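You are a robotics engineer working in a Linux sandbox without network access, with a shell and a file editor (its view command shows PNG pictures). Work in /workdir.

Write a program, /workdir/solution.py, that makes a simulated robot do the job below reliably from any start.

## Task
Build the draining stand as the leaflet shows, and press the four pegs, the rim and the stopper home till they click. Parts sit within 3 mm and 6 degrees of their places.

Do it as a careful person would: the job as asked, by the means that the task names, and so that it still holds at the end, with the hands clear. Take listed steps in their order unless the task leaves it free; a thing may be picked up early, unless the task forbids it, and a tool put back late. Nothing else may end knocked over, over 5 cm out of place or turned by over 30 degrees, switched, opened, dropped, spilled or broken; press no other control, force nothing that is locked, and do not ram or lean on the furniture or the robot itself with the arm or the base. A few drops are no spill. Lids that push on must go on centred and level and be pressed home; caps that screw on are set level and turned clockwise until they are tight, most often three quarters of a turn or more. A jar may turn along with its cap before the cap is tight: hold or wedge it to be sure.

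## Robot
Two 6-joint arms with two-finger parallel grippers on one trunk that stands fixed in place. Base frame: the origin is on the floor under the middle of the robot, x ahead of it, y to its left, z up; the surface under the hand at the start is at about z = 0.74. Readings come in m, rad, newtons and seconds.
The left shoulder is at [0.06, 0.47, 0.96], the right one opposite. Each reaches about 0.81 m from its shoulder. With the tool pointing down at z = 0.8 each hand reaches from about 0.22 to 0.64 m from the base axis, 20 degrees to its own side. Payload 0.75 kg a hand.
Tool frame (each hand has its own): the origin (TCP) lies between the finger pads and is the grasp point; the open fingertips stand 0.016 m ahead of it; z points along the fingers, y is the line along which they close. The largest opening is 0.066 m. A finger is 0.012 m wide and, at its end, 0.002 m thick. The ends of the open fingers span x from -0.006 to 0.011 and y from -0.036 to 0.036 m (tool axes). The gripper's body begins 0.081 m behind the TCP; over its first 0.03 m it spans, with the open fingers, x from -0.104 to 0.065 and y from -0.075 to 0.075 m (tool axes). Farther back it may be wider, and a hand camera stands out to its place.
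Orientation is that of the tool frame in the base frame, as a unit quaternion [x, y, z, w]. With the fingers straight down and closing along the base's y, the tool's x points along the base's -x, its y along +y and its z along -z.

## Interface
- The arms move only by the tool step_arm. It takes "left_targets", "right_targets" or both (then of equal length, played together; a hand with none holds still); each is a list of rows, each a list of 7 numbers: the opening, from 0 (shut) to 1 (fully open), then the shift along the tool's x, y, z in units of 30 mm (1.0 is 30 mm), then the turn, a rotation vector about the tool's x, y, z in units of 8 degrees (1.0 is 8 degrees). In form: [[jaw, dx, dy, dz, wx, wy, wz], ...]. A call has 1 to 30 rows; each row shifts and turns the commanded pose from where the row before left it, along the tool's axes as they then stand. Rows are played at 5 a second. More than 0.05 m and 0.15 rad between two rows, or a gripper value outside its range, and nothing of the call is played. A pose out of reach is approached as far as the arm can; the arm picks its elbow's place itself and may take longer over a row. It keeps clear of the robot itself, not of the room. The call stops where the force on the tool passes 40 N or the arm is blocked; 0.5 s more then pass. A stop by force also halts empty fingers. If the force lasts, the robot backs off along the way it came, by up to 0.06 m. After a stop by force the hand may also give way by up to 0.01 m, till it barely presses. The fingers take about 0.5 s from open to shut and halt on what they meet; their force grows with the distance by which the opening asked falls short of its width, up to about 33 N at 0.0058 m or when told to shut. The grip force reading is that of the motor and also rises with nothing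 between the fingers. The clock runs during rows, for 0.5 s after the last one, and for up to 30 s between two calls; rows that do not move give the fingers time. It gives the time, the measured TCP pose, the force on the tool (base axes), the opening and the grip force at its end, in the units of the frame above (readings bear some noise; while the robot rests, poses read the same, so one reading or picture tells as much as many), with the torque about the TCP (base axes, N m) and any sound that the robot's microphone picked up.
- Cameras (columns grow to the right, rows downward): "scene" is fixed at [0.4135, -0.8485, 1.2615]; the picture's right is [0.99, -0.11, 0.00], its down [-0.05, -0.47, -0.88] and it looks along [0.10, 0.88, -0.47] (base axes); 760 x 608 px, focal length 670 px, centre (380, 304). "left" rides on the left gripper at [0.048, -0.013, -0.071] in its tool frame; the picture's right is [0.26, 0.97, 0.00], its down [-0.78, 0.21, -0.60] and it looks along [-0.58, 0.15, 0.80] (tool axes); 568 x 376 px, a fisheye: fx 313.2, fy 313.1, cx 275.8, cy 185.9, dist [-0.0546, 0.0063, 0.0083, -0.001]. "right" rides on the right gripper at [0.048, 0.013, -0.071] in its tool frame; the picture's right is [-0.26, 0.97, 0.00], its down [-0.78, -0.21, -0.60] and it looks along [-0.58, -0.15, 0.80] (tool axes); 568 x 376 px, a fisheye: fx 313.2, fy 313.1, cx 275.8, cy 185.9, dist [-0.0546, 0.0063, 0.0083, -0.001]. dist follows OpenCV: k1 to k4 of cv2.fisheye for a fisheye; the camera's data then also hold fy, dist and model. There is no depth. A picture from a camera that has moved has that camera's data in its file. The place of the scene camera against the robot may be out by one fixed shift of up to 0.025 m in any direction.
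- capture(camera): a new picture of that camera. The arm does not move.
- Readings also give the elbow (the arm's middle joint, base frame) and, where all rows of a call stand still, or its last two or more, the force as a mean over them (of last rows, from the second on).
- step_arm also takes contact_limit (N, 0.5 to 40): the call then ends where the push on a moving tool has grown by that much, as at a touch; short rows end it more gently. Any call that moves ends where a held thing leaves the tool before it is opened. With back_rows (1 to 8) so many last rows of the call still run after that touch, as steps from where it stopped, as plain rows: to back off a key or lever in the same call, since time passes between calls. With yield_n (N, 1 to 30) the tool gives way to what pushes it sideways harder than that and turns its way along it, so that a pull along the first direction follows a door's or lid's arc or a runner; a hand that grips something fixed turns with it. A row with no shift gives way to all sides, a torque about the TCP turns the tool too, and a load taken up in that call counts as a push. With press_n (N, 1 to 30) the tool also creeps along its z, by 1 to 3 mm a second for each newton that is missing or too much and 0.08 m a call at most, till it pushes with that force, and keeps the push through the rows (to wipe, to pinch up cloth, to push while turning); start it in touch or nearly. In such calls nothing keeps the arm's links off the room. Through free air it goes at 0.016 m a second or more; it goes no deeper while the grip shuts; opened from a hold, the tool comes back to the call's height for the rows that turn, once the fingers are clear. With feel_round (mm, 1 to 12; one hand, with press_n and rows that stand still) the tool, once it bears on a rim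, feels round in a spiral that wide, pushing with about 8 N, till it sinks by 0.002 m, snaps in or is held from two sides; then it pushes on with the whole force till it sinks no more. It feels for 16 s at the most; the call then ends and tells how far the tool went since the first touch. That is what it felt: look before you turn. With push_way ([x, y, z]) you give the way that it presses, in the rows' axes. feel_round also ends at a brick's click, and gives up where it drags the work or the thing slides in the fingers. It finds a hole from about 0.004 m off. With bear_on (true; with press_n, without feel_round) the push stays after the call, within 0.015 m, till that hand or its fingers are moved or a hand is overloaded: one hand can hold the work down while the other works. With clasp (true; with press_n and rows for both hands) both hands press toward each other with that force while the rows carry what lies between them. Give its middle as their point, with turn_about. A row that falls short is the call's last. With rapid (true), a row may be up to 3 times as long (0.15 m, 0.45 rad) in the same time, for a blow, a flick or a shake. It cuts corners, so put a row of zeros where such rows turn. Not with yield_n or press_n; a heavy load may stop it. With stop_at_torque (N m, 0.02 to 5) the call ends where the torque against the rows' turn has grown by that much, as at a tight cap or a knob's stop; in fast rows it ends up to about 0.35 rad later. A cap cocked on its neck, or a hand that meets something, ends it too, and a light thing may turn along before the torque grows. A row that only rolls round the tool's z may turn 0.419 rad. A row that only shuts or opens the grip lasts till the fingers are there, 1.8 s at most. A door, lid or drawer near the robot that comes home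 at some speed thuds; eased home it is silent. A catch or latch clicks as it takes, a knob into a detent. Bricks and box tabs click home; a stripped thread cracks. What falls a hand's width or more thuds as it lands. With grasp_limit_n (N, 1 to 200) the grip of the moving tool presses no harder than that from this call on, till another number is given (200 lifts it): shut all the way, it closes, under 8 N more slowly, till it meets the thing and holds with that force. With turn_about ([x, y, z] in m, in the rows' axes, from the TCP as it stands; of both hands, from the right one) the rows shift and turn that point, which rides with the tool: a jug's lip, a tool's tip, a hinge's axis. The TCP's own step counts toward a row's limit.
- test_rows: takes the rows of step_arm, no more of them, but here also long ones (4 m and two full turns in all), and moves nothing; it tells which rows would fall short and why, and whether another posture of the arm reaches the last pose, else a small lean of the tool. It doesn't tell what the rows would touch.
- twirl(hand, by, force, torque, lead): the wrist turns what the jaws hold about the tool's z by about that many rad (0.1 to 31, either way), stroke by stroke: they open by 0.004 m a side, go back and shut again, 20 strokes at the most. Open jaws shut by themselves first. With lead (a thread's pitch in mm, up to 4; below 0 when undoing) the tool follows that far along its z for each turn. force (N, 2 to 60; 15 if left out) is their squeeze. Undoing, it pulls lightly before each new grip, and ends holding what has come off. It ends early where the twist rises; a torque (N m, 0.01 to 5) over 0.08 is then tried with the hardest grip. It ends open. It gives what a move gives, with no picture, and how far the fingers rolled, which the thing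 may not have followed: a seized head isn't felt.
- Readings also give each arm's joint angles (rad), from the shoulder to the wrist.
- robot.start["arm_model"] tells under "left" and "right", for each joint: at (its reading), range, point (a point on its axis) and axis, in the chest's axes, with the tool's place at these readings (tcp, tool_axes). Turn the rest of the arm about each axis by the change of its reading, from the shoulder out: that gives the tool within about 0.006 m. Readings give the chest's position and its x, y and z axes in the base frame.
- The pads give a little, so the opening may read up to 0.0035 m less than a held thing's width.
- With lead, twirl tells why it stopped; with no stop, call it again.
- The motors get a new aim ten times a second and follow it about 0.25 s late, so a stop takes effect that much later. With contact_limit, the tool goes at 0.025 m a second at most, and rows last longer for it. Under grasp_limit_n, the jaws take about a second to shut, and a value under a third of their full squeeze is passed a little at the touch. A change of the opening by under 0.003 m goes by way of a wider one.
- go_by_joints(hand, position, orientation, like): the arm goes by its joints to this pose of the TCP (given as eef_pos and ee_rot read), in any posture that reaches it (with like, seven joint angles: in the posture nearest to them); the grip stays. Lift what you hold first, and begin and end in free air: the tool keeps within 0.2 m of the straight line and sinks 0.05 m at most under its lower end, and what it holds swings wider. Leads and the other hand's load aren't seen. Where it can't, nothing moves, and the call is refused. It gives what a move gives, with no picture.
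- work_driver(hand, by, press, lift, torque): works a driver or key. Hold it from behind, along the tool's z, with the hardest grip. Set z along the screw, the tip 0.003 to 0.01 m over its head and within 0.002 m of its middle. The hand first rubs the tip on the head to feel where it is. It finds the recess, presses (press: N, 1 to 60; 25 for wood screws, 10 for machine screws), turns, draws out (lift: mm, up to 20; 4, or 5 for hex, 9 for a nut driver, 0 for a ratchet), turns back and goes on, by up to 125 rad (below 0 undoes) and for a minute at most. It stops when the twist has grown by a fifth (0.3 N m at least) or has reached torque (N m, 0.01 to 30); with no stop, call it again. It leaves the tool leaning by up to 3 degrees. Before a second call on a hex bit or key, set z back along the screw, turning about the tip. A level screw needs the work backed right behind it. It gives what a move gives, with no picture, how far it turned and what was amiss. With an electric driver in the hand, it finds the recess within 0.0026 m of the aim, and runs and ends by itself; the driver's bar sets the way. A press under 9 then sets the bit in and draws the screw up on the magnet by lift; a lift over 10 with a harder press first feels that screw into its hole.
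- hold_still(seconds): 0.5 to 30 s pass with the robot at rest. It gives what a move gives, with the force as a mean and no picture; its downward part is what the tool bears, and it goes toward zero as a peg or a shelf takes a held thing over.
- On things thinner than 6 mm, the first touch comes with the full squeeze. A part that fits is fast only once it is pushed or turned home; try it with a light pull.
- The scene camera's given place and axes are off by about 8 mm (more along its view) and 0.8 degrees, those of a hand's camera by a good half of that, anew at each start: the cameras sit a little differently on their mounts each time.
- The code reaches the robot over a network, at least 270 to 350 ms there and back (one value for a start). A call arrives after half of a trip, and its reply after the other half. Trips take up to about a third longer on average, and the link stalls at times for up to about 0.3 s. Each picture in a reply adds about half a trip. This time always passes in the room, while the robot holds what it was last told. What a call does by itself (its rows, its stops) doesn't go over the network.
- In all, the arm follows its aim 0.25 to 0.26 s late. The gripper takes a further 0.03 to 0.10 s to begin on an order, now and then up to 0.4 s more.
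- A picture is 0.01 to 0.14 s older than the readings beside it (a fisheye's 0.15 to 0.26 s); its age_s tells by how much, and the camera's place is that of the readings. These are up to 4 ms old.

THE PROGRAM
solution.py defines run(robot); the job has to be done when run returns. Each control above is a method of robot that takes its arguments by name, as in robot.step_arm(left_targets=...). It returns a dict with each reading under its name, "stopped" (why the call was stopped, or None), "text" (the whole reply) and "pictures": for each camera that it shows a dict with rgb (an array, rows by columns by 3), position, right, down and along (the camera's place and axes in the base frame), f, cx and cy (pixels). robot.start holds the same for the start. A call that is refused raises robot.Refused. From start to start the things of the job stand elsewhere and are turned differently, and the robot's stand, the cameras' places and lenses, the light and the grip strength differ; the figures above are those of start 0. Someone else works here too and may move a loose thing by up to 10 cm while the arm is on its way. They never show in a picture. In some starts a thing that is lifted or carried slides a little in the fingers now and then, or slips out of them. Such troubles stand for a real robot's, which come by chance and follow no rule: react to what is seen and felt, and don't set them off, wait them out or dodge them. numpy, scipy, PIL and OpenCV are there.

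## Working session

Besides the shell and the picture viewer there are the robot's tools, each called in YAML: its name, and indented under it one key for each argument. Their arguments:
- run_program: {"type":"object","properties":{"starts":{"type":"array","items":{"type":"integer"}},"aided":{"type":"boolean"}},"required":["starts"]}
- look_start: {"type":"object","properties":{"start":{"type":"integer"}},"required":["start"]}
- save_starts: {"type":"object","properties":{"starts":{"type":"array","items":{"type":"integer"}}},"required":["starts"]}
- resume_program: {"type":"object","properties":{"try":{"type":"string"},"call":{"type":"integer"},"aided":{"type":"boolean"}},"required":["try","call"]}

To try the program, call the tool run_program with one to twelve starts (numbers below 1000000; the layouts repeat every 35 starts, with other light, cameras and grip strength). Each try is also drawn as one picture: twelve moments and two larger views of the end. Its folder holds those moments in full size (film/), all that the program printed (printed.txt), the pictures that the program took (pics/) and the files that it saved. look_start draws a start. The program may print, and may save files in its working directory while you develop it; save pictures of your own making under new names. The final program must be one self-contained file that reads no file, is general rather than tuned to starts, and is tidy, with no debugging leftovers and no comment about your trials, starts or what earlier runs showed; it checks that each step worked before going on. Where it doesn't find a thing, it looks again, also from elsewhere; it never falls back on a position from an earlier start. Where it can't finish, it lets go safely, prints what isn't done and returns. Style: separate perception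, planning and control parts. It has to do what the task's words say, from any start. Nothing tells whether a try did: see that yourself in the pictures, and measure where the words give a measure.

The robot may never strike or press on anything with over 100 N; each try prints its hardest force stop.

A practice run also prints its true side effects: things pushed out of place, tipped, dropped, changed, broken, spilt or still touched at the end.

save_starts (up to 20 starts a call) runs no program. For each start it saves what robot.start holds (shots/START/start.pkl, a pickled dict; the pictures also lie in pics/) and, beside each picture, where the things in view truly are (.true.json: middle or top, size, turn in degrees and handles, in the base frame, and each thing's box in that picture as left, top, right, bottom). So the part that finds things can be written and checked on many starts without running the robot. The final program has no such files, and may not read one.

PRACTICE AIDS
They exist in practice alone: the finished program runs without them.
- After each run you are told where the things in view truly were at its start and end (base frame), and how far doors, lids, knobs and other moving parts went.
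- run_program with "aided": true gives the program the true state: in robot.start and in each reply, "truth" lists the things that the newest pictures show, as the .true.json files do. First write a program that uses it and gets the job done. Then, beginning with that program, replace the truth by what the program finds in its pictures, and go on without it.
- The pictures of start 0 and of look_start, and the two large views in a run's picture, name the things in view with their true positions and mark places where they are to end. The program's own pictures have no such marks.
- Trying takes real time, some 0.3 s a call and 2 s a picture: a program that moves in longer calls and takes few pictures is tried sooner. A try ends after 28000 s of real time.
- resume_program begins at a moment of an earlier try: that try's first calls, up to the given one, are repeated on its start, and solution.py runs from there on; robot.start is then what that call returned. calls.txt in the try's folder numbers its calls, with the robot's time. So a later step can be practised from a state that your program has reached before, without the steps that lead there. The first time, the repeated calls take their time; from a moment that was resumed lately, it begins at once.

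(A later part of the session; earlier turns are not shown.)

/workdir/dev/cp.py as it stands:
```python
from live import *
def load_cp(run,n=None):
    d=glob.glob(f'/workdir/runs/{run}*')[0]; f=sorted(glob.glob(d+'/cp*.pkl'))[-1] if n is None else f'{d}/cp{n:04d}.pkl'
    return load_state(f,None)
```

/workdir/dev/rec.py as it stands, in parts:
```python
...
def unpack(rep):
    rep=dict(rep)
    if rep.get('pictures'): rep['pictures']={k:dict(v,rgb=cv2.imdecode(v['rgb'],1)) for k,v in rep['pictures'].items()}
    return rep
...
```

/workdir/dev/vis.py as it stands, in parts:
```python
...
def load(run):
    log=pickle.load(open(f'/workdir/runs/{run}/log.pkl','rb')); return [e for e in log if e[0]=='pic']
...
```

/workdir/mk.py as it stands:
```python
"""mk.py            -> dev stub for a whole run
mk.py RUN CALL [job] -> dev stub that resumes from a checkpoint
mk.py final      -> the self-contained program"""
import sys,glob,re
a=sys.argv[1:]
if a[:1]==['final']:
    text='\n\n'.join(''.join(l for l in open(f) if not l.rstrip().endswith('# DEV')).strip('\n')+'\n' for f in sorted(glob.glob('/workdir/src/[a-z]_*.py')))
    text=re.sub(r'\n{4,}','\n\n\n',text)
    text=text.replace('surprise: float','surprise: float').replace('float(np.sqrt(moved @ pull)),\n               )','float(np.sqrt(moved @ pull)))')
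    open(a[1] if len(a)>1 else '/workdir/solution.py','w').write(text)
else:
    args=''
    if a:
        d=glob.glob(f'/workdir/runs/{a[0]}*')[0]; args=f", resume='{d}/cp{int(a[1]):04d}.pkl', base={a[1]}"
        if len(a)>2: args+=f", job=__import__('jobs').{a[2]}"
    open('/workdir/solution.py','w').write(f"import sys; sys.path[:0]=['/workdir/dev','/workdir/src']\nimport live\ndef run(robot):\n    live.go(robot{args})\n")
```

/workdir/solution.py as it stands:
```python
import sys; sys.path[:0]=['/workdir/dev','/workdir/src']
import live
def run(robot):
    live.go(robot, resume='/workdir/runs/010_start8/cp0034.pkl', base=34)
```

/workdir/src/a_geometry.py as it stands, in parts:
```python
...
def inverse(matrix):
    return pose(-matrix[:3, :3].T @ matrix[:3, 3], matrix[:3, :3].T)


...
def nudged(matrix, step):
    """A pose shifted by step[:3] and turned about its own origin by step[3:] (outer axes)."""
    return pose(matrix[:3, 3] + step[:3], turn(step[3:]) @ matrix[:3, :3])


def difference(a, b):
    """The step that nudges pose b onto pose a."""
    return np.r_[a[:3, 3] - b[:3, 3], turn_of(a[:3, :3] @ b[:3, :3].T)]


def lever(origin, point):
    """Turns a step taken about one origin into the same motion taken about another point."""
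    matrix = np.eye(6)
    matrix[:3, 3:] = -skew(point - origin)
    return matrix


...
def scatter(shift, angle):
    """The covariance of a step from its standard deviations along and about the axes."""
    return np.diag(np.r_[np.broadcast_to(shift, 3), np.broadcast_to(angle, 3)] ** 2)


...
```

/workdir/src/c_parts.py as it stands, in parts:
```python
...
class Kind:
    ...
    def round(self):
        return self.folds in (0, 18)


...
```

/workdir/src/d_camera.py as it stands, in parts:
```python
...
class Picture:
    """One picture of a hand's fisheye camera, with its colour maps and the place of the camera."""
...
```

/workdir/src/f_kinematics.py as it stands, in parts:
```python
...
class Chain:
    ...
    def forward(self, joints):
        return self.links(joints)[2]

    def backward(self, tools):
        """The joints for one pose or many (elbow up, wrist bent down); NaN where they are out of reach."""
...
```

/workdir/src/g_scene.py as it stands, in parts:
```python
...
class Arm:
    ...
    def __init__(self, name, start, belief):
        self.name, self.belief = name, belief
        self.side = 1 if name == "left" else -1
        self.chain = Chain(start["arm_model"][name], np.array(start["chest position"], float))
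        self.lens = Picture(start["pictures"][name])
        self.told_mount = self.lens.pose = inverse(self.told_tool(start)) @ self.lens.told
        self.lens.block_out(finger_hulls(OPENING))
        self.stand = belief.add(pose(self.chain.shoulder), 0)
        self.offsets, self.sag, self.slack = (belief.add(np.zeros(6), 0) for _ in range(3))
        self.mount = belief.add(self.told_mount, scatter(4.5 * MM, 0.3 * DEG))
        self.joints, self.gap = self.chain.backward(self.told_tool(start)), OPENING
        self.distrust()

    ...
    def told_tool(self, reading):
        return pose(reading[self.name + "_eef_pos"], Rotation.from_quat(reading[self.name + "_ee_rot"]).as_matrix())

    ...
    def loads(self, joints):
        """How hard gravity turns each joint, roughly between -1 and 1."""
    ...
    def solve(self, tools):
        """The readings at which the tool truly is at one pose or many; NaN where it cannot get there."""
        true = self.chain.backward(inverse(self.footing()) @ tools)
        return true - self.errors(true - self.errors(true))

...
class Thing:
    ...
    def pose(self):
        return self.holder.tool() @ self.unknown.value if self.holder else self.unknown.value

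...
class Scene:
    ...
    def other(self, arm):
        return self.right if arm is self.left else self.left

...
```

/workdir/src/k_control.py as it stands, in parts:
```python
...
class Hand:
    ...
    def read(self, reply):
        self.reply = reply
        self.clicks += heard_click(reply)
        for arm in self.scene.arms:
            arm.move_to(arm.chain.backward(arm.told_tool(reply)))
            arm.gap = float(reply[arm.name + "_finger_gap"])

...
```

```bash
cd /workdir; git add -A src dev/*.py mk.py >/dev/null 2>&1; git commit -qm "first live run" ; for d in runs/009_*; do echo $d $(stat -c %y $d/solution.py | cut -c12-19) $(ls -l --time-style=full-iso $d/pics | sed -n 2p | awk '{print substr($7,1,8)}') $(stat -c %y $d/log.pkl | cut -c12-19) $(stat -c %y $d/film.png | cut -c12-19); done; cat dev/ba.py; cat dev/sheet.py; python3 - <<'E'
import re
L=[l.split() for l in open('/workdir/runs/011_start8/calls.txt')]
t=[float(l[1]) for l in L]
print([(int(L[i][0]),round(t[i]-t[i-1],1)) for i in range(126,181)])
E
```

```text
runs/009_start0 21:49:24 00:00:00 21:50:41 00:00:00
runs/009_start15 21:50:32 00:00:00 21:51:32 00:00:00
runs/009_start17 21:49:25 00:00:00 21:50:44 00:00:00
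runs/009_start20 21:50:30 00:00:00 21:51:29 00:00:00
runs/009_start21 21:49:50 00:00:00 21:51:05 00:00:00
runs/009_start24 21:49:55 00:00:00 21:51:12 00:00:00
runs/009_start28 21:49:54 00:00:00 21:51:10 00:00:00
runs/009_start29 21:49:25 00:00:00 21:50:44 00:00:00
runs/009_start33 21:49:25 00:00:00 21:50:42 00:00:00
runs/009_start34 21:50:33 00:00:00 21:51:34 00:00:00
runs/009_start6 21:50:25 00:00:00 21:51:26 00:00:00
runs/009_start7 21:49:54 00:00:00 21:51:09 00:00:00
from vis import *
import inspect
from scipy.spatial import cKDTree
def tune(builder,obs,free,reaches=(6,4,3,2,2,2),fixed={},slack=scatter(.0005,.003),posesig=scatter(.005,.05),show=None,kind=None,verbose=True):
    """obs: list of (picture, pose or group id, others); poses: per group. obs=(picture,camera pose,group,others)"""
    obs,poses=obs; par={k:v.default for k,v in inspect.signature(builder).parameters.items()}; par.update(fixed); n=len(free); G=len(poses); poses=list(poses); P0=list(poses); sl=[np.zeros(6) for _ in obs]
    for reach in reaches:
        sh=builder(**par); sh2=[builder(**dict(par,**{k:par[k]+.003})) for k in free]
        N=n+1+6*G; H=np.zeros((N,N)); g=np.zeros(N); back=[]; ag=[]; fits=[]
        for i,(p,cam,grp,others) in enumerate(obs):
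            p.pose=cam; T=nudged(poses[grp],sl[i]); e,_=shown_edges(p,sh,T,others)
            if len(e)<10: back.append(None); continue
            o=Overlay(p,e,T); r,s=p.find_edges(o.pixels,o.normals,e,reach); w=s*e.weight/(1+(r/max(.6,reach/2.5))**2)**2
            J=np.zeros((len(e),N+6)); eye=carry(inverse(T),cam[:3,3])
            for c,s2 in enumerate(sh2):
                e2=Edges.join([x for el in s2.drawing for x in el.edges(eye)]); d,ix=cKDTree(e2.point).query(e.point)
                J[:,c]=np.where(d<2e-5,np.sum(((e2.point[ix]-e.point)@T[:3,:3].T)*o.slope[:,:3],1)/.003,0)
            J[:,n]=e.kind==OUTLINE; J[:,n+1+6*grp:n+7+6*grp]=o.slope; J[:,N:]=o.slope
            A=J.T@(J*w[:,None]); b=J.T@(w*r); K=np.linalg.inv(slack)*.25; b[N:]-=K@sl[i]; C=np.linalg.inv(A[N:,N:]+K)
            H+=A[:N,:N]-A[:N,N:]@C@A[N:,:N]; g+=b[:N]-A[:N,N:]@C@b[N:]; back.append((C,A[N:,:N],b[N:]))
            hits=e.weight*ramp(s,.1,.5)*(np.abs(r)<1.1); ag.append((hits.sum(),e.weight.sum())); fits.append((p,Fit(T,0,0,hits.sum()/e.weight.sum(),1,hits.sum(),0,o,hits)))
        R=np.diag(np.r_[[.3]*n,30,np.tile(.25/np.diag(posesig),G)]); g[n+1:]-=R[n+1:,n+1:]@np.concatenate([difference(a,b) for a,b in zip(poses,P0)])
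        x=np.linalg.solve(H+R,g); sd=.5*np.sqrt(np.diag(np.linalg.inv(H+R)))
        for c,k in enumerate(free): par[k]=round(par[k]+float(x[c]),3)
        poses=[nudged(T,x[n+1+6*k:n+7+6*k]) for k,T in enumerate(poses)]
        for i,bk in enumerate(back):
            if bk: sl[i]=sl[i]+bk[0]@(bk[2]-bk[1]@x)
    if verbose: print(builder.__name__,len(ag),'views agree %.2f'%(np.sum(ag,0)[0]/np.sum(ag,0)[1]),'bias %.2f'%x[n],{k:f'{par[k]:.2f}~{sd[c]:.2f}' for c,k in enumerate(free)},poses[0][:3,3]*1e3,poses[0][:3,2])
    return par,poses,fits
def crops(fits,count=6,size=300):
    out=[]
    for p,f in sorted(fits,key=lambda a:-np.ptp(a[1].overlay.pixels,axis=0).prod())[:count]:
        c=(f.overlay.pixels.min(0)+f.overlay.pixels.max(0))/2; r=np.ptp(f.overlay.pixels,axis=0).max()*.6+5; k=size/2/r
        im=cv2.warpAffine(np.ascontiguousarray(p.rgb[:,:,::-1]),np.array([[k,0,size/2-k*c[0]],[0,k,size/2-k*c[1]]]),(size,size),flags=cv2.INTER_CUBIC); im=(255*(im/255)**.75).astype(np.uint8)
        for u,h in zip(f.overlay.pixels,f.hits): cv2.circle(im,tuple(np.rint(((u-c)*k+size/2)*8).astype(int)),7,(0,255,255) if h>.05 else (0,0,255),-1,cv2.LINE_AA,3)
        out.append(im)
    return out+[np.zeros((size,size,3),np.uint8)]*(count-len(out))
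import pickle,sys,cv2,numpy as np
def sheet(ims,out,cols=3,scale=1):
    ims=[cv2.resize(i,None,fx=scale,fy=scale,interpolation=cv2.INTER_CUBIC) if scale!=1 else i for i in ims]
    while len(ims)%cols: ims.append(np.zeros_like(ims[0]))
    cv2.imwrite(out,np.vstack([np.hstack(ims[i:i+cols]) for i in range(0,len(ims),cols)]))
if __name__=='__main__':
    log=pickle.load(open(sys.argv[1],'rb')); pics=[e for e in log if e[0]=='pic']
    sel=eval(sys.argv[2]); ims=[]
    for i in sel:
        im=pics[i][3]['rgb'][:,:,::-1].copy(); cv2.putText(im,f'{i} {pics[i][2]}',(5,370),0,.6,(0,0,255),2); ims.append(im)
    sheet(ims,'/workdir/v/s.png',int(sys.argv[3]) if len(sys.argv)>3 else 3,float(sys.argv[4]) if len(sys.argv)>4 else 1)
[(127, 7.6), (128, 3.9), (129, 0.5), (130, 2.5), (131, 2.2), (132, 1.8), (133, 1.7), (134, 2.5), (135, 0.5), (136, 6.3), (137, 4.0), (138, 6.1), (139, 0.5), (140, 0.8), (141, 2.1), (142, 0.4), (143, 0.8), (144, 2.0), (145, 1.7), (146, 2.0), (147, 1.8), (148, 1.3), (149, 2.1), (150, 2.7), (151, 2.5), (152, 0.4), (153, 0.7), (154, 3.6), (155, 0.4), (156, 2.6), (157, 2.2), (158, 1.8), (159, 1.5), (160, 2.5), (161, 0.5), (162, 4.3), (163, 4.6), (164, 0.4), (165, 0.7), (166, 2.2), (167, 0.5), (168, 0.7), (169, 2.1), (170, 1.7), (171, 1.7), (172, 1.7), (173, 1.9), (174, 1.7), (175, 1.3), (176, 1.5), (177, 2.7), (178, 2.2), (179, 0.4), (180, 0.7), (181, 7.4)]bash: git: command not found
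```

```bash
cd /workdir/runs/011_start8/ov; python3 - <<'E'
import cv2,numpy as np
n=[450,451,221,222]
ims=[cv2.imread(f'{k:04d}.jpg') for k in n]
cv2.imwrite('/workdir/v/a.jpg',np.vstack([np.hstack(ims[:2]),np.hstack(ims[2:])]))
E
```

```text
(no output)
```

View /workdir/v/a.jpg

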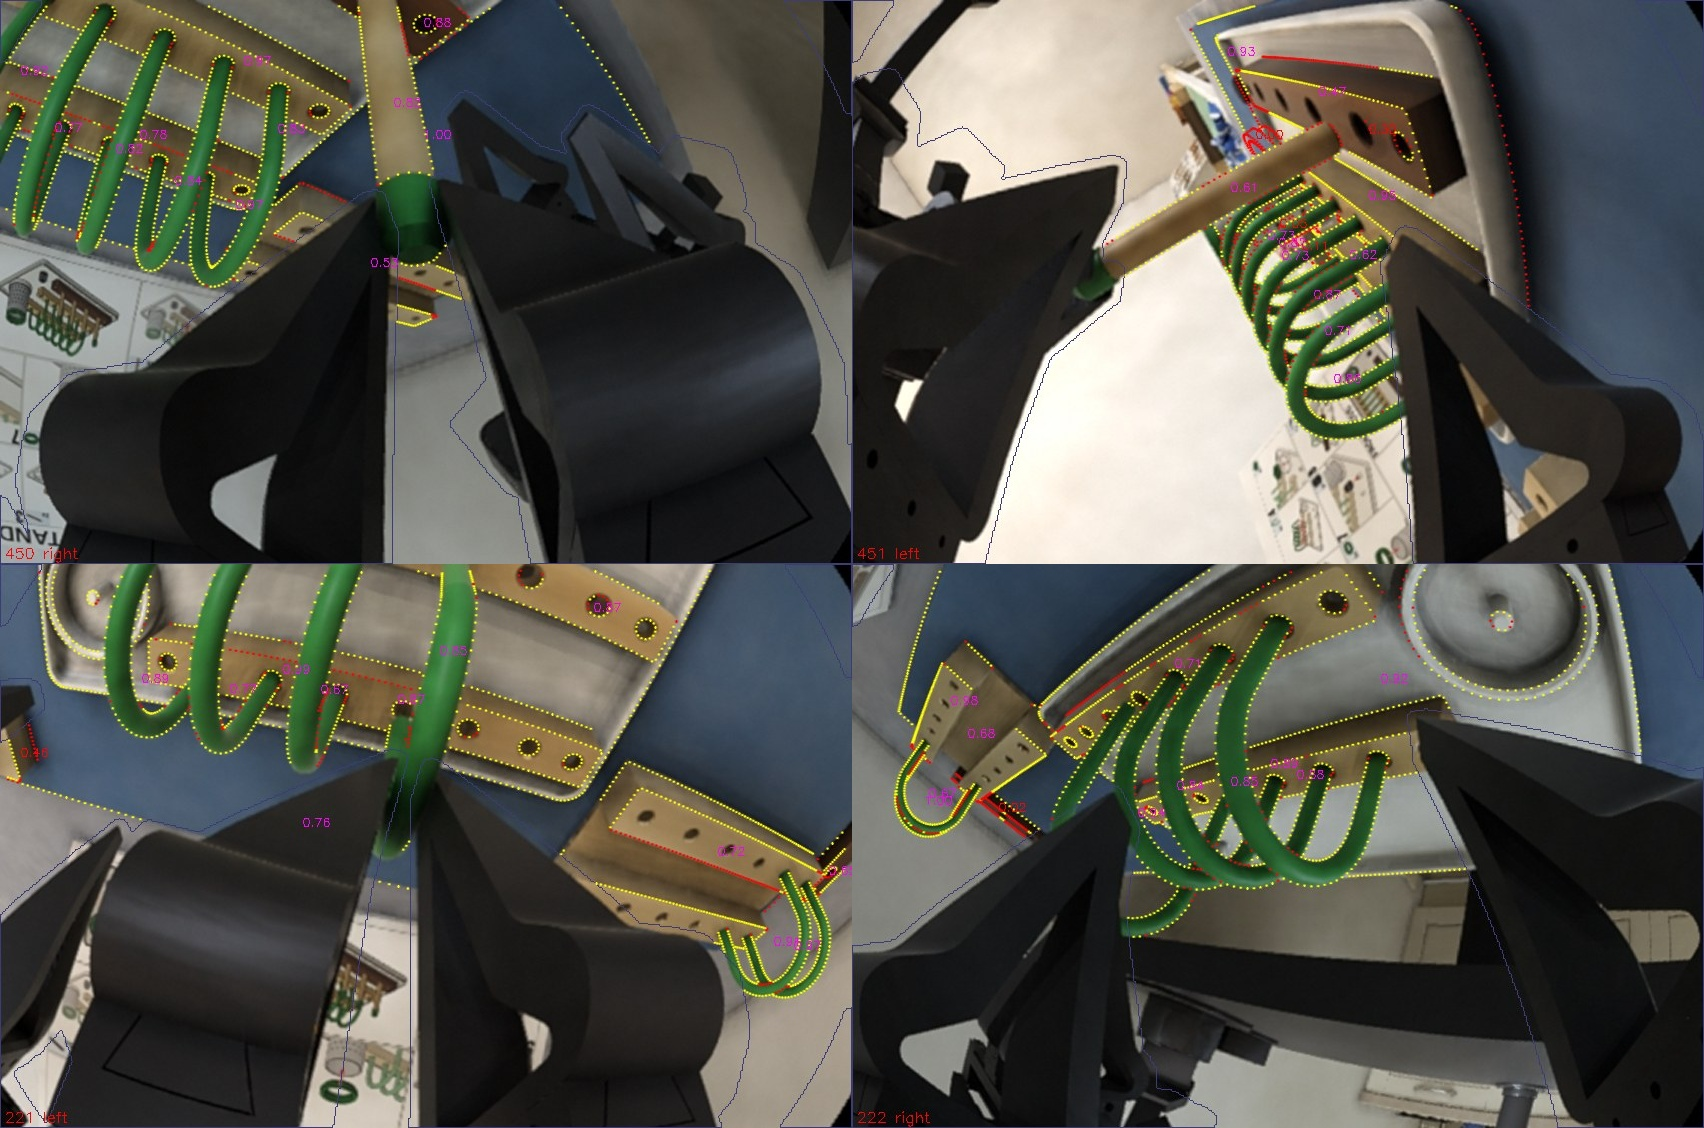

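```bash
cd /workdir/dev; cat plot.py; cat > q5.py <<'E'
from cp import *
B=load_cp('011',460); S=B.scene
rows=pickle.load(open('/tmp/rows.pkl','rb'))
D={'left':[],'right':[]}
for r in rows:
    if r['force'] is not None: continue
    P=np.vstack([r['start'],r['postures']]); head=np.clip((P[-1]-P[-2])/.6e-3,-1,1)
    edge=r['target']+r['droop']+r['fr']*head-r['reached']
    moved=(np.abs(head)>.99)&((r['reached']-r['start'])*head>2e-3)&(np.abs(P[-1]-P[-2])>1e-3)|(np.abs(head)>.99)&(r['count']>3)&(np.abs(P[-1]-P[max(-3,-len(P))])>25e-3)
    D[r['arm']].append((r['n'],r['reached'],head,edge,moved,r['count'],r['J']))
pickle.dump(D,open('/tmp/D.pkl','wb'))
for name,arm in (('left',S.left),('right',S.right)):
    d=D[name]; Q=np.array([x[1] for x in d]); H=np.array([x[2] for x in d]); E=np.array([x[3] for x in d])*1e3; M=np.array([x[4] for x in d]); Ld=arm.loads(Q)
    for j in range(6):
        m=M[:,j]; one=np.ones(m.sum()); out=[]
        for X in (np.c_[one,H[m,j]],np.c_[one,H[m,j],Ld[m,j],Ld[m,j]*H[m,j]],np.c_[one,H[m,j],Ld[m,j],Ld[m,j]*H[m,j],Q[m,j]],np.c_[one,H[m,j],Ld[m,j],Ld[m,j]*H[m,j],Q[m]]):
            c=np.linalg.lstsq(X,E[m,j],rcond=None)[0]; res=E[m,j]-X@c; out.append(f'{1.48*np.median(np.abs(res)):.1f}/{res.std():.1f} {c[:5].round(1)}')
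        print(name,j,m.sum(),*out[:3],out[3][:8],sep=' | ')
E
python3 q5.py
```

```text
import numpy as np,cv2
COL=[(200,0,0),(0,0,220),(0,150,0),(150,0,150),(0,150,200),(90,90,90)]
def plot(series,title='',w=420,h=220,line=True):
    im=np.full((h,w,3),255,np.uint8); S=[(np.arange(len(s)),np.asarray(s)) if not isinstance(s,tuple) else tuple(map(np.asarray,s)) for s in series]
    X=np.concatenate([s[0] for s in S]);Y=np.concatenate([s[1] for s in S]); x0,x1,y0,y1=X.min(),X.max()+1e-9,np.nanmin(Y),np.nanmax(Y)+1e-9
    f=lambda x,y:(int(35+(x-x0)/(x1-x0)*(w-45)),int(h-15-(y-y0)/(y1-y0)*(h-35)))
    for y in np.linspace(y0,y1,5): cv2.line(im,f(x0,y),f(x1,y),(225,225,225)); cv2.putText(im,f'{y:.3g}',(0,f(x0,y)[1]+3),0,.35,(0,0,0))
    for x in np.linspace(x0,x1,5): cv2.putText(im,f'{x:.3g}',(f(x,y0)[0]-15,h-2),0,.35,(0,0,0))
    for k,(x,y) in enumerate(S):
        P=[f(a,b) for a,b in zip(x,y) if np.isfinite(b)]
        for p in P: cv2.circle(im,p,2,COL[k%6],-1)
        if line: cv2.polylines(im,[np.array(P)],False,COL[k%6],1,cv2.LINE_AA)
    cv2.putText(im,title,(40,12),0,.45,(0,0,0)); return im
left | 0 | 35 | 2.4/4.6 [1.1 2.7] | 2.4/4.6 [1.1 2.7 0.  0. ] | 2.3/4.6 [ 2.8  3.2  0.   0.  -2.7] | 2.2/3.1 
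left | 1 | 106 | 4.5/6.0 [-12.5  20.6] | 2.8/3.1 [ -7.8  19.8 -40.1   8.2] | 2.9/3.1 [ -7.   19.9 -36.3   7.7  -2.1] | 2.5/3.0 
left | 2 | 116 | 5.7/5.2 [5.9 4.8] | 5.1/4.8 [ 5.9  4.7 23.3  3.4] | 4.4/4.1 [18.7  5.  -5.5  5.3 -9.8] | 3.6/3.6 
left | 3 | 78 | 6.4/6.5 [-6.8  4.1] | 6.0/6.3 [-7.   4.8  0.7  8.2] | 5.8/6.2 [-7.2  4.5 -5.8  7.2  4. ] | 2.5/2.8 
left | 4 | 116 | 4.0/3.7 [-5.8  1.8] | 3.7/3.6 [-5.5  1.9 -5.5 -2.2] | 3.6/3.6 [-3.8  2.  -6.2 -2.3 -1.6] | 3.1/3.3 
left | 5 | 89 | 5.0/6.0 [2.9 3. ] | 5.0/6.0 [2.9 3.  0.  0. ] | 4.7/5.8 [ 3.   3.   0.   0.  -0.9] | 3.9/4.6 
right | 0 | 21 | 2.4/4.6 [ 1.8 -0.1] | 2.4/4.6 [ 1.8 -0.1  0.   0. ] | 3.4/3.0 [  9.6   1.2   0.    0.  -13. ] | 1.6/1.4 
right | 1 | 59 | 5.3/6.0 [-8.6 20.4] | 3.2/2.6 [ -7.3  22.  -33.5   8.7] | 3.0/2.6 [-11.1  21.7 -48.8  11.5   8.8] | 1.9/2.0 
right | 2 | 53 | 3.2/4.4 [4.  4.1] | 3.4/4.3 [ 4.   4.  10.  -3.1] | 3.5/4.2 [10.6  4.2 -5.3 -1.5 -4.7] | 3.6/3.7 
right | 3 | 37 | 6.6/9.9 [-4.5  6.1] | 6.0/9.2 [ -4.7   4.9 -14.9  -6.3] | 8.4/8.9 [-5.3  4.  -8.9 -4.9  3.9] | 3.9/5.8 
right | 4 | 60 | 3.6/4.4 [-3.7  2.6] | 3.0/3.6 [ -3.2   2.7 -11.1  -3. ] | 3.0/3.6 [ -2.5   2.7 -10.9  -2.9  -0.7] | 2.7/3.0 
right | 5 | 49 | 5.0/7.7 [4.  3.4] | 5.0/7.7 [4.  3.4 0.  0. ] | 5.9/6.9 [1.9 1.8 0.  0.  3. ] | 5.1/5.7 
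```

```bash
cd /workdir/dev; cat > q6.py <<'E'
from cp import *
B=load_cp('011',460); S=B.scene
D=pickle.load(open('/tmp/D.pkl','rb'))
for name,arm in (('left',S.left),('right',S.right)):
    d=D[name]
    for variant in range(4):
        Xs=[];Ys=[];Ws=[];info=[]
        for n,q,h,e,m,c,J in d:
            Ji=np.linalg.inv(J); T=arm.chain.forward(q); ld=arm.loads(q)+(0,.6,.7,0,0,0)
            X=[Ji@lever(np.array([.45,0,.85]),T[:3,3]),np.diag(h)]
            if variant>0: X+=[np.diag(ld)[:,1:5]]
            if variant>1: X+=[np.diag(np.abs(ld)*h)[:,1:5]]
            if variant>2: X+=[np.eye(6)]
            X=np.hstack(X); R=Ji@scatter(.35e-3,2.5e-3)@Ji.T+np.eye(6)*1e-3**2
            if m.any():
                W=np.linalg.cholesky(np.linalg.inv(R[m][:,m])).T; Xs.append(W@X[m]); Ys.append(W@e[m]); info.append((X,e,m,J,c))
        A=np.vstack(Xs); y=np.concatenate(Ys); w=np.ones(len(y))
        for _ in range(5):
            c=np.linalg.solve(A.T@(A*w[:,None])+np.eye(A.shape[1])/.03**2,A.T@(w*y)); r=y-A@c; w=1/(1+(r/2.5)**2)
        res=np.array([np.where(m,e-X@c,np.nan) for X,e,m,J,_ in info])*1e3
        print(name,variant,'chi',round(r.std(),2),round(1.48*np.median(np.abs(r)),2),'res',1.48*np.nanmedian(np.abs(res),0),np.nanstd(res,0)); print('     ',(c*1e3).round(1))
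    full=np.array([J@(e-X@c) for X,e,m,J,_ in info if m[1:].all()])*1e3; print(len(full),full.std(0))
E
python3 q6.py
```

```text
left 0 chi 2.19 1.42 res [2.65 4.   3.1  7.82 3.36 5.09] [6.49 5.26 3.68 9.69 3.59 7.31]
      [  1.2   0.3   5.8  -4.7 -12.3  -1.1   3.7  20.6   5.6   4.8   2.2   1.9]
left 1 chi 1.47 0.96 res [1.19 2.69 3.37 2.67 2.83 3.39] [3.59 3.39 3.44 3.03 3.38 4.2 ]
      [ -2.1   2.6 -10.3  12.8  10.   -0.9   3.   20.7   5.8   1.1   2.    1.5 -32.2  -6.3   5.5  -3.8]
left 2 chi 1.41 0.92 res [1.34 2.71 3.3  2.54 2.83 3.39] [3.57 2.99 3.44 2.89 3.37 4.17]
      [ -2.2   2.7 -11.2  13.5  11.3  -0.8   3.    9.9   2.2   1.    2.    1.4 -34.5  -6.4   6.6  -3.9  14.9   5.3  -0.6   1.1]
left 3 chi 1.4 0.92 res [1.35 2.7  3.4  2.66 2.51 3.46] [3.56 2.99 3.42 2.85 3.38 4.21]
      [ -2.    2.9 -11.8  14.3  11.9  -0.7   3.   10.4   2.8   0.9   2.    1.4 -34.1  -2.7   7.5  -4.6  14.1   4.5  -0.8   0.9   0.5  -1.8  -1.6   0.4  -0.5   0.6]
48 [0.57 0.5  0.95 2.12 2.14 2.76]
right 0 chi 2.24 1.45 res [1.94 4.76 3.62 7.49 3.48 5.06] [ 7.7   5.95  4.38 11.9   3.86  8.28]
      [  1.1   0.2   5.    5.3 -10.   -1.    2.3  21.5   4.7   5.8   2.1   1.7]
right 1 chi 1.24 0.99 res [1.28 2.16 3.69 3.75 3.46 3.99] [1.53 3.05 4.17 5.55 3.36 5.14]
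      [ -1.5  -2.2 -11.  -12.7  11.2  -1.2   2.1  22.4   5.    1.    2.5   0.5 -35.5  -2.8  -7.8  -7.9]
right 2 chi 1.0 0.91 res [1.37 2.34 3.85 2.81 2.7  3.86] [1.57 2.1  4.05 5.14 3.27 4.8 ]
      [ -2.   -2.6 -11.4 -13.2  12.1  -1.7   2.   10.7   7.    0.9   2.9   0.6 -34.6  -7.1  -8.7  -6.   17.2  -3.3  -0.2  -4.7]
right 3 chi 0.97 0.9 res [1.06 2.36 3.61 2.41 2.68 4.27] [1.53 2.08 4.01 4.8  3.18 4.65]
      [ -2.8  -2.2 -12.7 -13.3  14.5  -1.8   2.    9.7   9.    0.7   2.6   0.5 -33.7  -0.2  -8.9  -5.3  18.5  -6.5   0.   -3.6  -1.3  -2.3  -6.   -1.3   0.9  -1.2]
22 [0.67 0.66 0.55 2.16 2.51 3.05]
```

```bash
cd /workdir/dev; cat > q7.py <<'E'
from cp import *
B=load_cp('011',460); S=B.scene
L=rec.read('/workdir/runs/011_start8/log.pkl'); last=None
for i,(n,kw,r) in enumerate(L):
    if n!='step_arm': continue
    for a in S.arms:
        k=a.name+'_targets'
        if k in kw and last is not None and np.abs(np.array(kw[k])[:,1:]).max()<1e-6 and kw[k][0][0]==1:
            print(i+34,a.name,(np.array(r[a.name+'_joint angles'])-last[a.name+'_joint angles'])*1e3, (np.array(r[a.name+'_eef_pos'])-last[a.name+'_eef_pos'])*1e3, 'other', np.abs(np.array(r[S.other(a).name+'_joint angles'])-last[S.other(a).name+'_joint angles']).max()*1e3)
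    last=r
E
python3 q7.py; cp -r /workdir/src /workdir/old/src_011
```

```text
50 left [0. 0. 0. 0. 0. 0. 0.] [0.1 0.1 0.2] other 0.0
93 left [ 0. -1.  0.  0.  0.  2.  0.] [-0.1  0.2  0.1] other 0.0
124 left [ 0. -2.  0.  2.  0.  0.  0.] [-0.2  0.1 -0.2] other 0.0
151 left [0. 0. 0. 0. 2. 0. 0.] [-0.6  0.2 -0.5] other 0.0
178 left [ 0.  0.  0. -2. -2.  2.  0.] [0.3 0.  0.5] other 0.0
204 left [0. 0. 0. 0. 0. 0. 0.] [0.  0.1 0. ] other 2.0000000000000018
232 left [0. 0. 0. 0. 0. 0. 0.] [ 0.   0.1 -0.2] other 7.000000000000117
259 left [ 0.  0.  0.  0. -3.  2.  0.] [0.1 0.4 0.3] other 0.0
288 left [ 0. -2.  0.  0.  2.  4.  0.] [-0.7  0.3  0.4] other 0.0
314 right [ 0.  0.  0.  0. -2.  0.  0.] [ 0.3 -0.1  0.5] other 1.9999999999998908
345 right [ 0. -2.  0.  2.  0.  0.  0.] [0.  0.  0.2] other 0.0
373 right [ 0.  0.  0.  1.  0. -1.  0.] [-0.2 -0.1 -0.1] other 0.0
403 right [ 0. -2.  0.  0.  0.  4.  0.] [-0.7 -0.7  0.1] other 0.0
433 left [ 0. -2.  0.  0. -5. -2.  0.] [ 0.3  0.5 -0.2] other 0.0
```

```bash
cd /workdir/dev; cat > q7.py <<'E'
from cp import *
B=load_cp('011',460); S=B.scene
L=rec.read('/workdir/runs/011_start8/log.pkl'); last=None; A=[];C=[]
for i,(n,kw,r) in enumerate(L):
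    if n=='step_arm':
        last=r
        for a in S.arms:
            if a.name+'_targets' in kw: A.append(a.chain.backward(a.told_tool(r))-np.array(r[a.name+'_joint angles'])[MOVING_JOINTS]); who=a
    elif n=='capture' and kw['camera']==who.name:
        p=Picture(rec.unpack(r)['pictures'][who.name]); C.append(difference(p.told@inverse(who.told_mount),who.told_tool(last)))
print(np.mean(A,0)*1e3,np.std(A,0)*1e3); print(np.mean(C,0)*1e3,np.std(C,0)*1e3)
print(np.array([r['left_joint angles'] for n,kw,r in L[47:57] if n=='step_arm'])*1e3)
E
python3 q7.py
```

```text
[ 0.08  0.25 -0.24 -0.31 -0.16  1.03] [0.73 0.99 1.64 1.47 1.73 1.51]
[ 0.2  -0.05  0.31  0.5   0.26  0.85] [0.84 0.6  0.41 1.48 1.45 0.9 ]
[[  665.   942.     0.   962.   304.  1056. -1014.]
 [  653.   962.     0.   948.   316.  1072. -1023.]
 [  656.   962.     0.   946.   318.  1065. -1023.]
 [  654.   960.     0.   953.   318.  1068. -1023.]
 [  656.   967.     0.   941.   312.  1066. -1023.]
 [  656.   970.     0.   958.   321.  1049. -1031.]
 [  656.   983.     0.   956.   323.  1035. -1038.]
 [  656.   984.     0.   956.   325.  1037. -1038.]]
```

```bash
cd /workdir/dev; cat > q7.py <<'E'
from cp import *
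B=load_cp('011',460); S=B.scene
L=rec.read('/workdir/runs/011_start8/log.pkl'); last=None; A=[];C=[];pend=[]
for i,(n,kw,r) in enumerate(L):
    if n=='step_arm':
        for a,qc,q0,k in pend:
            if a.name+'_targets' not in kw: print(k,a.name,'cam-step',(qc-q0)*1e3,'next-step',(a.chain.backward(a.told_tool(r))-q0)*1e3,'J',(np.array(r[a.name+'_joint angles'])-last[a.name+'_joint angles'])[MOVING_JOINTS]*1e3)
        last=r; pend=[]
        for a in S.arms:
            if a.name+'_targets' in kw: who=a
    elif n=='capture' and kw['camera']==who.name:
        p=Picture(rec.unpack(r)['pictures'][who.name]); pend=[(who,who.chain.backward(p.told@inverse(who.told_mount)),who.chain.backward(who.told_tool(last)),i+34)]
print({k:v for k,v in p.data.items() if k!='rgb'})
E
python3 q7.py | tail -22
```

```text
80 right cam-step [ 0.69 -1.39  1.37  1.79 -0.89 -0.15] next-step [ 0.16  0.22  0.17 -3.87 -1.17  4.97] J [0. 0. 0. 0. 0. 0.]
106 left cam-step [ 0.23  2.66 -4.93  1.15  1.45 -0.81] next-step [-0.62  0.61 -2.49  0.    1.87 -0.63] J [ 0.  0. -2.  0.  0.  0.]
111 right cam-step [ 1.65 -2.35  1.47  1.28 -0.66 -0.8 ] next-step [ 0.83 -0.51 -1.16  8.1  -2.4  -7.85] J [ 0.  2. -4. -5. -2.  5.]
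135 left cam-step [-2.46  1.77 -5.81 -0.12  0.46 -3.72] next-step [-0.32 -1.22 -3.93  0.01  0.55 -1.29] J [ 0. -2. -3.  0.  2.  0.]
140 right cam-step [-0.57 -1.24  2.14  0.96  0.1  -3.24] next-step [ 0.08 -0.15  0.66  0.11 -0.43 -0.3 ] J [0. 2. 0. 2. 0. 0.]
165 right cam-step [-1.58 -1.67  3.81  3.46  1.13 -5.08] next-step [ 0.46 -1.09  0.96  0.16 -0.27  0.26] J [ 0. -1.  1.  0.  0.  0.]
194 right cam-step [ 0.74 -5.03  7.8  -2.06 -2.56 -1.12] next-step [ 0.29  0.61 -2.21 -1.06  0.   -0.99] J [ 0.  2. -4.  0.  0.  0.]
219 right cam-step [ 0.86 -5.25  7.63 -0.8  -1.07 -0.67] next-step [ 0.36 -3.1   2.93  0.33 -2.73 -0.46] J [ 0. -2.  0.  0. -2.  0.]
248 right cam-step [ 0.02 -0.67  4.72  2.61  7.22 -4.1 ] next-step [-0.23  0.58 -1.25  0.86  1.55 -3.25] J [ 0.  0. -2.  2.  0. -2.]
275 right cam-step [-0.56 -1.89  4.51 -1.35  4.78  1.12] next-step [ 0.86 -0.03 -1.53  1.06 -1.64 -0.44] J [ 2.  0. -2.  1.  0. -2.]
290 left cam-step [-0.19  0.7  -1.39  1.9   2.6   0.24] next-step [-0.68 -0.17  0.3   0.01 -0.13  1.32] J [-2.  0.  0.  0.  0.  0.]
305 left cam-step [ -1.89   3.97 -10.44  -5.46   3.64   6.45] next-step [-0.06  0.29 -0.31 -0.34  0.87 -1.52] J [ 0.  0.  0.  0. -2.  0.]
326 right cam-step [-0.89 -4.02  6.01  0.41 -5.   -0.83] next-step [-0.61 -2.29  1.62  0.48 -1.21  2.06] J [ 0. -2.  2.  0. -1.  0.]
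332 left cam-step [ 0.15  2.56 -9.38 -0.23 -0.16  7.27] next-step [ 0.74 -0.09 -0.55  0.06 -0.49  0.83] J [0. 0. 0. 2. 0. 0.]
388 left cam-step [-1.77  0.57  1.36 -3.56  0.88  1.52] next-step [ 0.71 -0.21  1.84 -0.08  0.42  0.23] J [2. 0. 2. 0. 0. 0.]
405 right cam-step [-1.16 -1.57  1.7   2.39 -1.25 -3.91] next-step [-1.2  -2.28  0.98  2.84 -1.72 -2.49] J [ 0. -1.  2.  0. -2.  0.]
415 left cam-step [-1.19 -0.5  -0.14  0.68  2.29 -1.67] next-step [-0.82 -1.03 -0.99 -0.27  0.02 -0.62] J [-2.  0.  0.  0.  0. -2.]
420 right cam-step [ 0.91 -0.3  -1.67 -1.06  2.6   3.46] next-step [ 0.65 -1.1   1.04 -1.3  -2.13  3.63] J [0. 0. 0. 0. 0. 0.]
435 left cam-step [-2.61 -1.44  1.89 -1.57  1.14 -1.88] next-step [ 0.31  0.01  1.06 -0.01 -1.08 -1.08] J [1. 0. 1. 0. 0. 0.]
443 right cam-step [-0.27 -2.14  0.93  1.15  0.85 -2.27] next-step [ 0.1   0.19 -8.5   1.36  7.83 -1.7 ] J [ 0. -1. -5.  4.  4. -4.]
448 left cam-step [-0.91  0.31 -0.22 -1.82 -0.92  1.1 ] next-step [ 0.68 -1.18 -0.42  0.02 -1.73  2.19] J [ 0. -2. -1.  2.  0.  0.]
{'position': array([0.31, 0.06, 0.93]), 'right': array([-0.7 ,  0.69,  0.17]), 'down': array([0.39, 0.17, 0.9 ]), 'along': array([ 0.6 ,  0.7 , -0.39]), 'f': 313.2, 'cx': 275.8, 'cy': 185.9, 'fy': 313.1, 'dist': array([-0.05,  0.01,  0.01, -0.  ]), 'model': 'fisheye', 'age_s': 0.203}
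```

```bash
cd /workdir/dev; cat > q7.py <<'E'
from cp import *
B=load_cp('011',460); S=B.scene
L=rec.read('/workdir/runs/011_start8/log.pkl')
for a in S.arms:
    R=[];T=[]
    for i,(n,kw,r) in enumerate(L):
        if n=='step_arm':
            last=r; q=np.array(r[a.name+'_joint angles'])[MOVING_JOINTS]; T.append((q,a.told_tool(r),np.array(r[a.name+'_elbow'])))
        elif n=='capture' and kw['camera']==a.name:
            p=Picture(rec.unpack(r)['pictures'][a.name]); q=np.array(last[a.name+'_joint angles'])[MOVING_JOINTS]
            R.append((difference(inverse(a.told_tool(last))@p.told,a.told_mount),difference(inverse(a.chain.forward(q))@p.told,a.told_mount),difference(pose(p.told[:3,3]-(a.told_tool(last)@a.told_mount)[:3,3]),np.eye(4))))
    R=np.array(R)*1e3
    for k,nm in enumerate(('cam vs pose','cam vs FK(J)')): print(a.name,nm,R[:,k].mean(0),R[:,k].std(0),1.48*np.median(np.abs(R[:,k]-np.median(R[:,k],0)),0))
    E=np.array([difference(t,a.chain.forward(q)) for q,t,_ in T])*1e3; print('pose vs FK(J)',E.mean(0),E.std(0))
    Q=np.array([q for q,_,_ in T]); g=2*np.pi/4096; print('grid',[abs(np.exp(2j*np.pi*Q[:,j]/g).mean()).round(2) for j in range(6)])
    Q2=np.array([a.chain.backward(t) for _,t,_ in T]); print('grid pose',[abs(np.exp(2j*np.pi*Q2[:,j]/g).mean()).round(2) for j in range(6)])
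print(repr(p.data['position'].tolist()),p.data['right'].tolist()); print(last['chest position'],last['chest axes'],[r['chest position'] for n,kw,r in L[40:50] if n=='step_arm'])
E
python3 q7.py | tail -22
```

```text
left cam vs pose [ 0.9  -0.08 -0.23  0.19  1.77 -0.7 ] [0.71 0.57 0.26 1.01 0.77 0.88] [0.95 0.54 0.19 0.91 0.81 0.89]
left cam vs FK(J) [ 0.91 -0.1  -0.12  0.    0.67 -1.44] [0.77 0.64 0.4  0.98 1.01 0.95] [0.96 0.67 0.39 0.84 0.99 0.9 ]
pose vs FK(J) [ 0.03 -0.05 -0.03  0.15  0.04  0.43] [0.3  0.32 0.37 1.24 1.43 1.17]
grid [np.float64(0.24), np.float64(0.1), np.float64(0.19), np.float64(0.23), np.float64(0.12), np.float64(0.13)]
grid pose [np.float64(0.1), np.float64(0.08), np.float64(0.05), np.float64(0.03), np.float64(0.08), np.float64(0.08)]
right cam vs pose [-0.23 -0.04 -0.48 -2.07  0.42 -0.34] [0.43 0.42 0.24 0.87 0.75 0.87] [0.37 0.52 0.29 1.   0.75 1.1 ]
right cam vs FK(J) [-0.22 -0.01 -0.36 -1.75 -0.38  0.62] [0.43 0.42 0.31 0.74 0.85 0.92] [0.42 0.55 0.31 0.8  0.71 0.88]
pose vs FK(J) [ 0.09 -0.03 -0.07  0.25  0.09 -0.75] [0.28 0.26 0.32 1.18 1.35 1.07]
grid [np.float64(0.19), np.float64(0.17), np.float64(0.11), np.float64(0.1), np.float64(0.12), np.float64(0.18)]
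grid pose [np.float64(0.13), np.float64(0.06), np.float64(0.02), np.float64(0.04), np.float64(0.04), np.float64(0.06)]
[0.3073, 0.0592, 0.9326] [-0.7007, 0.6932, 0.1691]
[0.0001, -0.0001, 0.96] [[1.0, 0.0, 0.0], [0.0, 1.0, 0.0], [0.0, 0.0, 1.0]] [[-0.0, -0.0, 0.96], [-0.0, -0.0, 0.96], [-0.0, -0.0, 0.96], [-0.0, -0.0, 0.96], [-0.0, -0.0, 0.96]]
```

```bash
cd /workdir/dev; cat > q7.py <<'E'
from cp import *
from scipy.optimize import least_squares
B=load_cp('011',460); S=B.scene
L=rec.read('/workdir/runs/011_start8/log.pkl')
for a in S.arms:
    R=[]
    for i,(n,kw,r) in enumerate(L):
        if n=='step_arm': last=r
        elif n=='capture' and kw['camera']==a.name:
            p=Picture(rec.unpack(r)['pictures'][a.name]); q=np.array(last[a.name+'_joint angles'])[MOVING_JOINTS]
            R.append((p.told,a.told_tool(last),a.chain.forward(q)))
    for k in (1,2):
        f=lambda x:np.array([difference(r[0]@inverse(nudged(a.told_mount,x[:6])),nudged(r[k],np.r_[x[6:],0,0,0]))*[1,1,1,.25,.25,.25] for r in R]).ravel()*1e3
        s=least_squares(f,np.zeros(9),loss='soft_l1',f_scale=.3,x_scale=1e-3); e=s.fun.reshape(-1,6)*[1,1,1,4,4,4]; print(a.name,k,s.x*1e3,e.std(0),1.48*np.median(np.abs(e),0))
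    print(nudged(a.told_mount,s.x[:6])[:3,3]*1e3,a.told_mount[:3,3]*1e3)
E
python3 q7.py | tail -22
```

```text
left 1 [ 1.07 -0.04 -0.17  0.24  1.78 -0.65  0.9   0.1   0.14] [0.15 0.18 0.21 0.85 0.8  0.94] [0.13 0.2  0.16 0.78 0.72 1.05]
left 2 [ 1.09 -0.07 -0.1   0.03  0.67 -1.47  0.92  0.06  0.13] [0.31 0.32 0.44 1.02 0.98 0.87] [0.3  0.32 0.35 0.91 0.89 0.99]
[ 48.05 -12.76 -70.76] [ 46.97 -12.69 -70.66]
right 1 [-0.55 -0.01 -0.56 -2.1   0.44 -0.34 -0.62 -0.11 -0.21] [0.2  0.16 0.17 0.83 0.85 0.78] [0.2  0.17 0.19 0.79 0.87 0.88]
right 2 [-0.53  0.04 -0.54 -1.75 -0.4   0.63 -0.53 -0.14 -0.34] [0.25 0.25 0.31 0.71 0.92 0.84] [0.25 0.24 0.35 0.7  0.95 0.88]
[ 48.06  12.71 -70.82] [ 48.6   12.67 -70.29]
```

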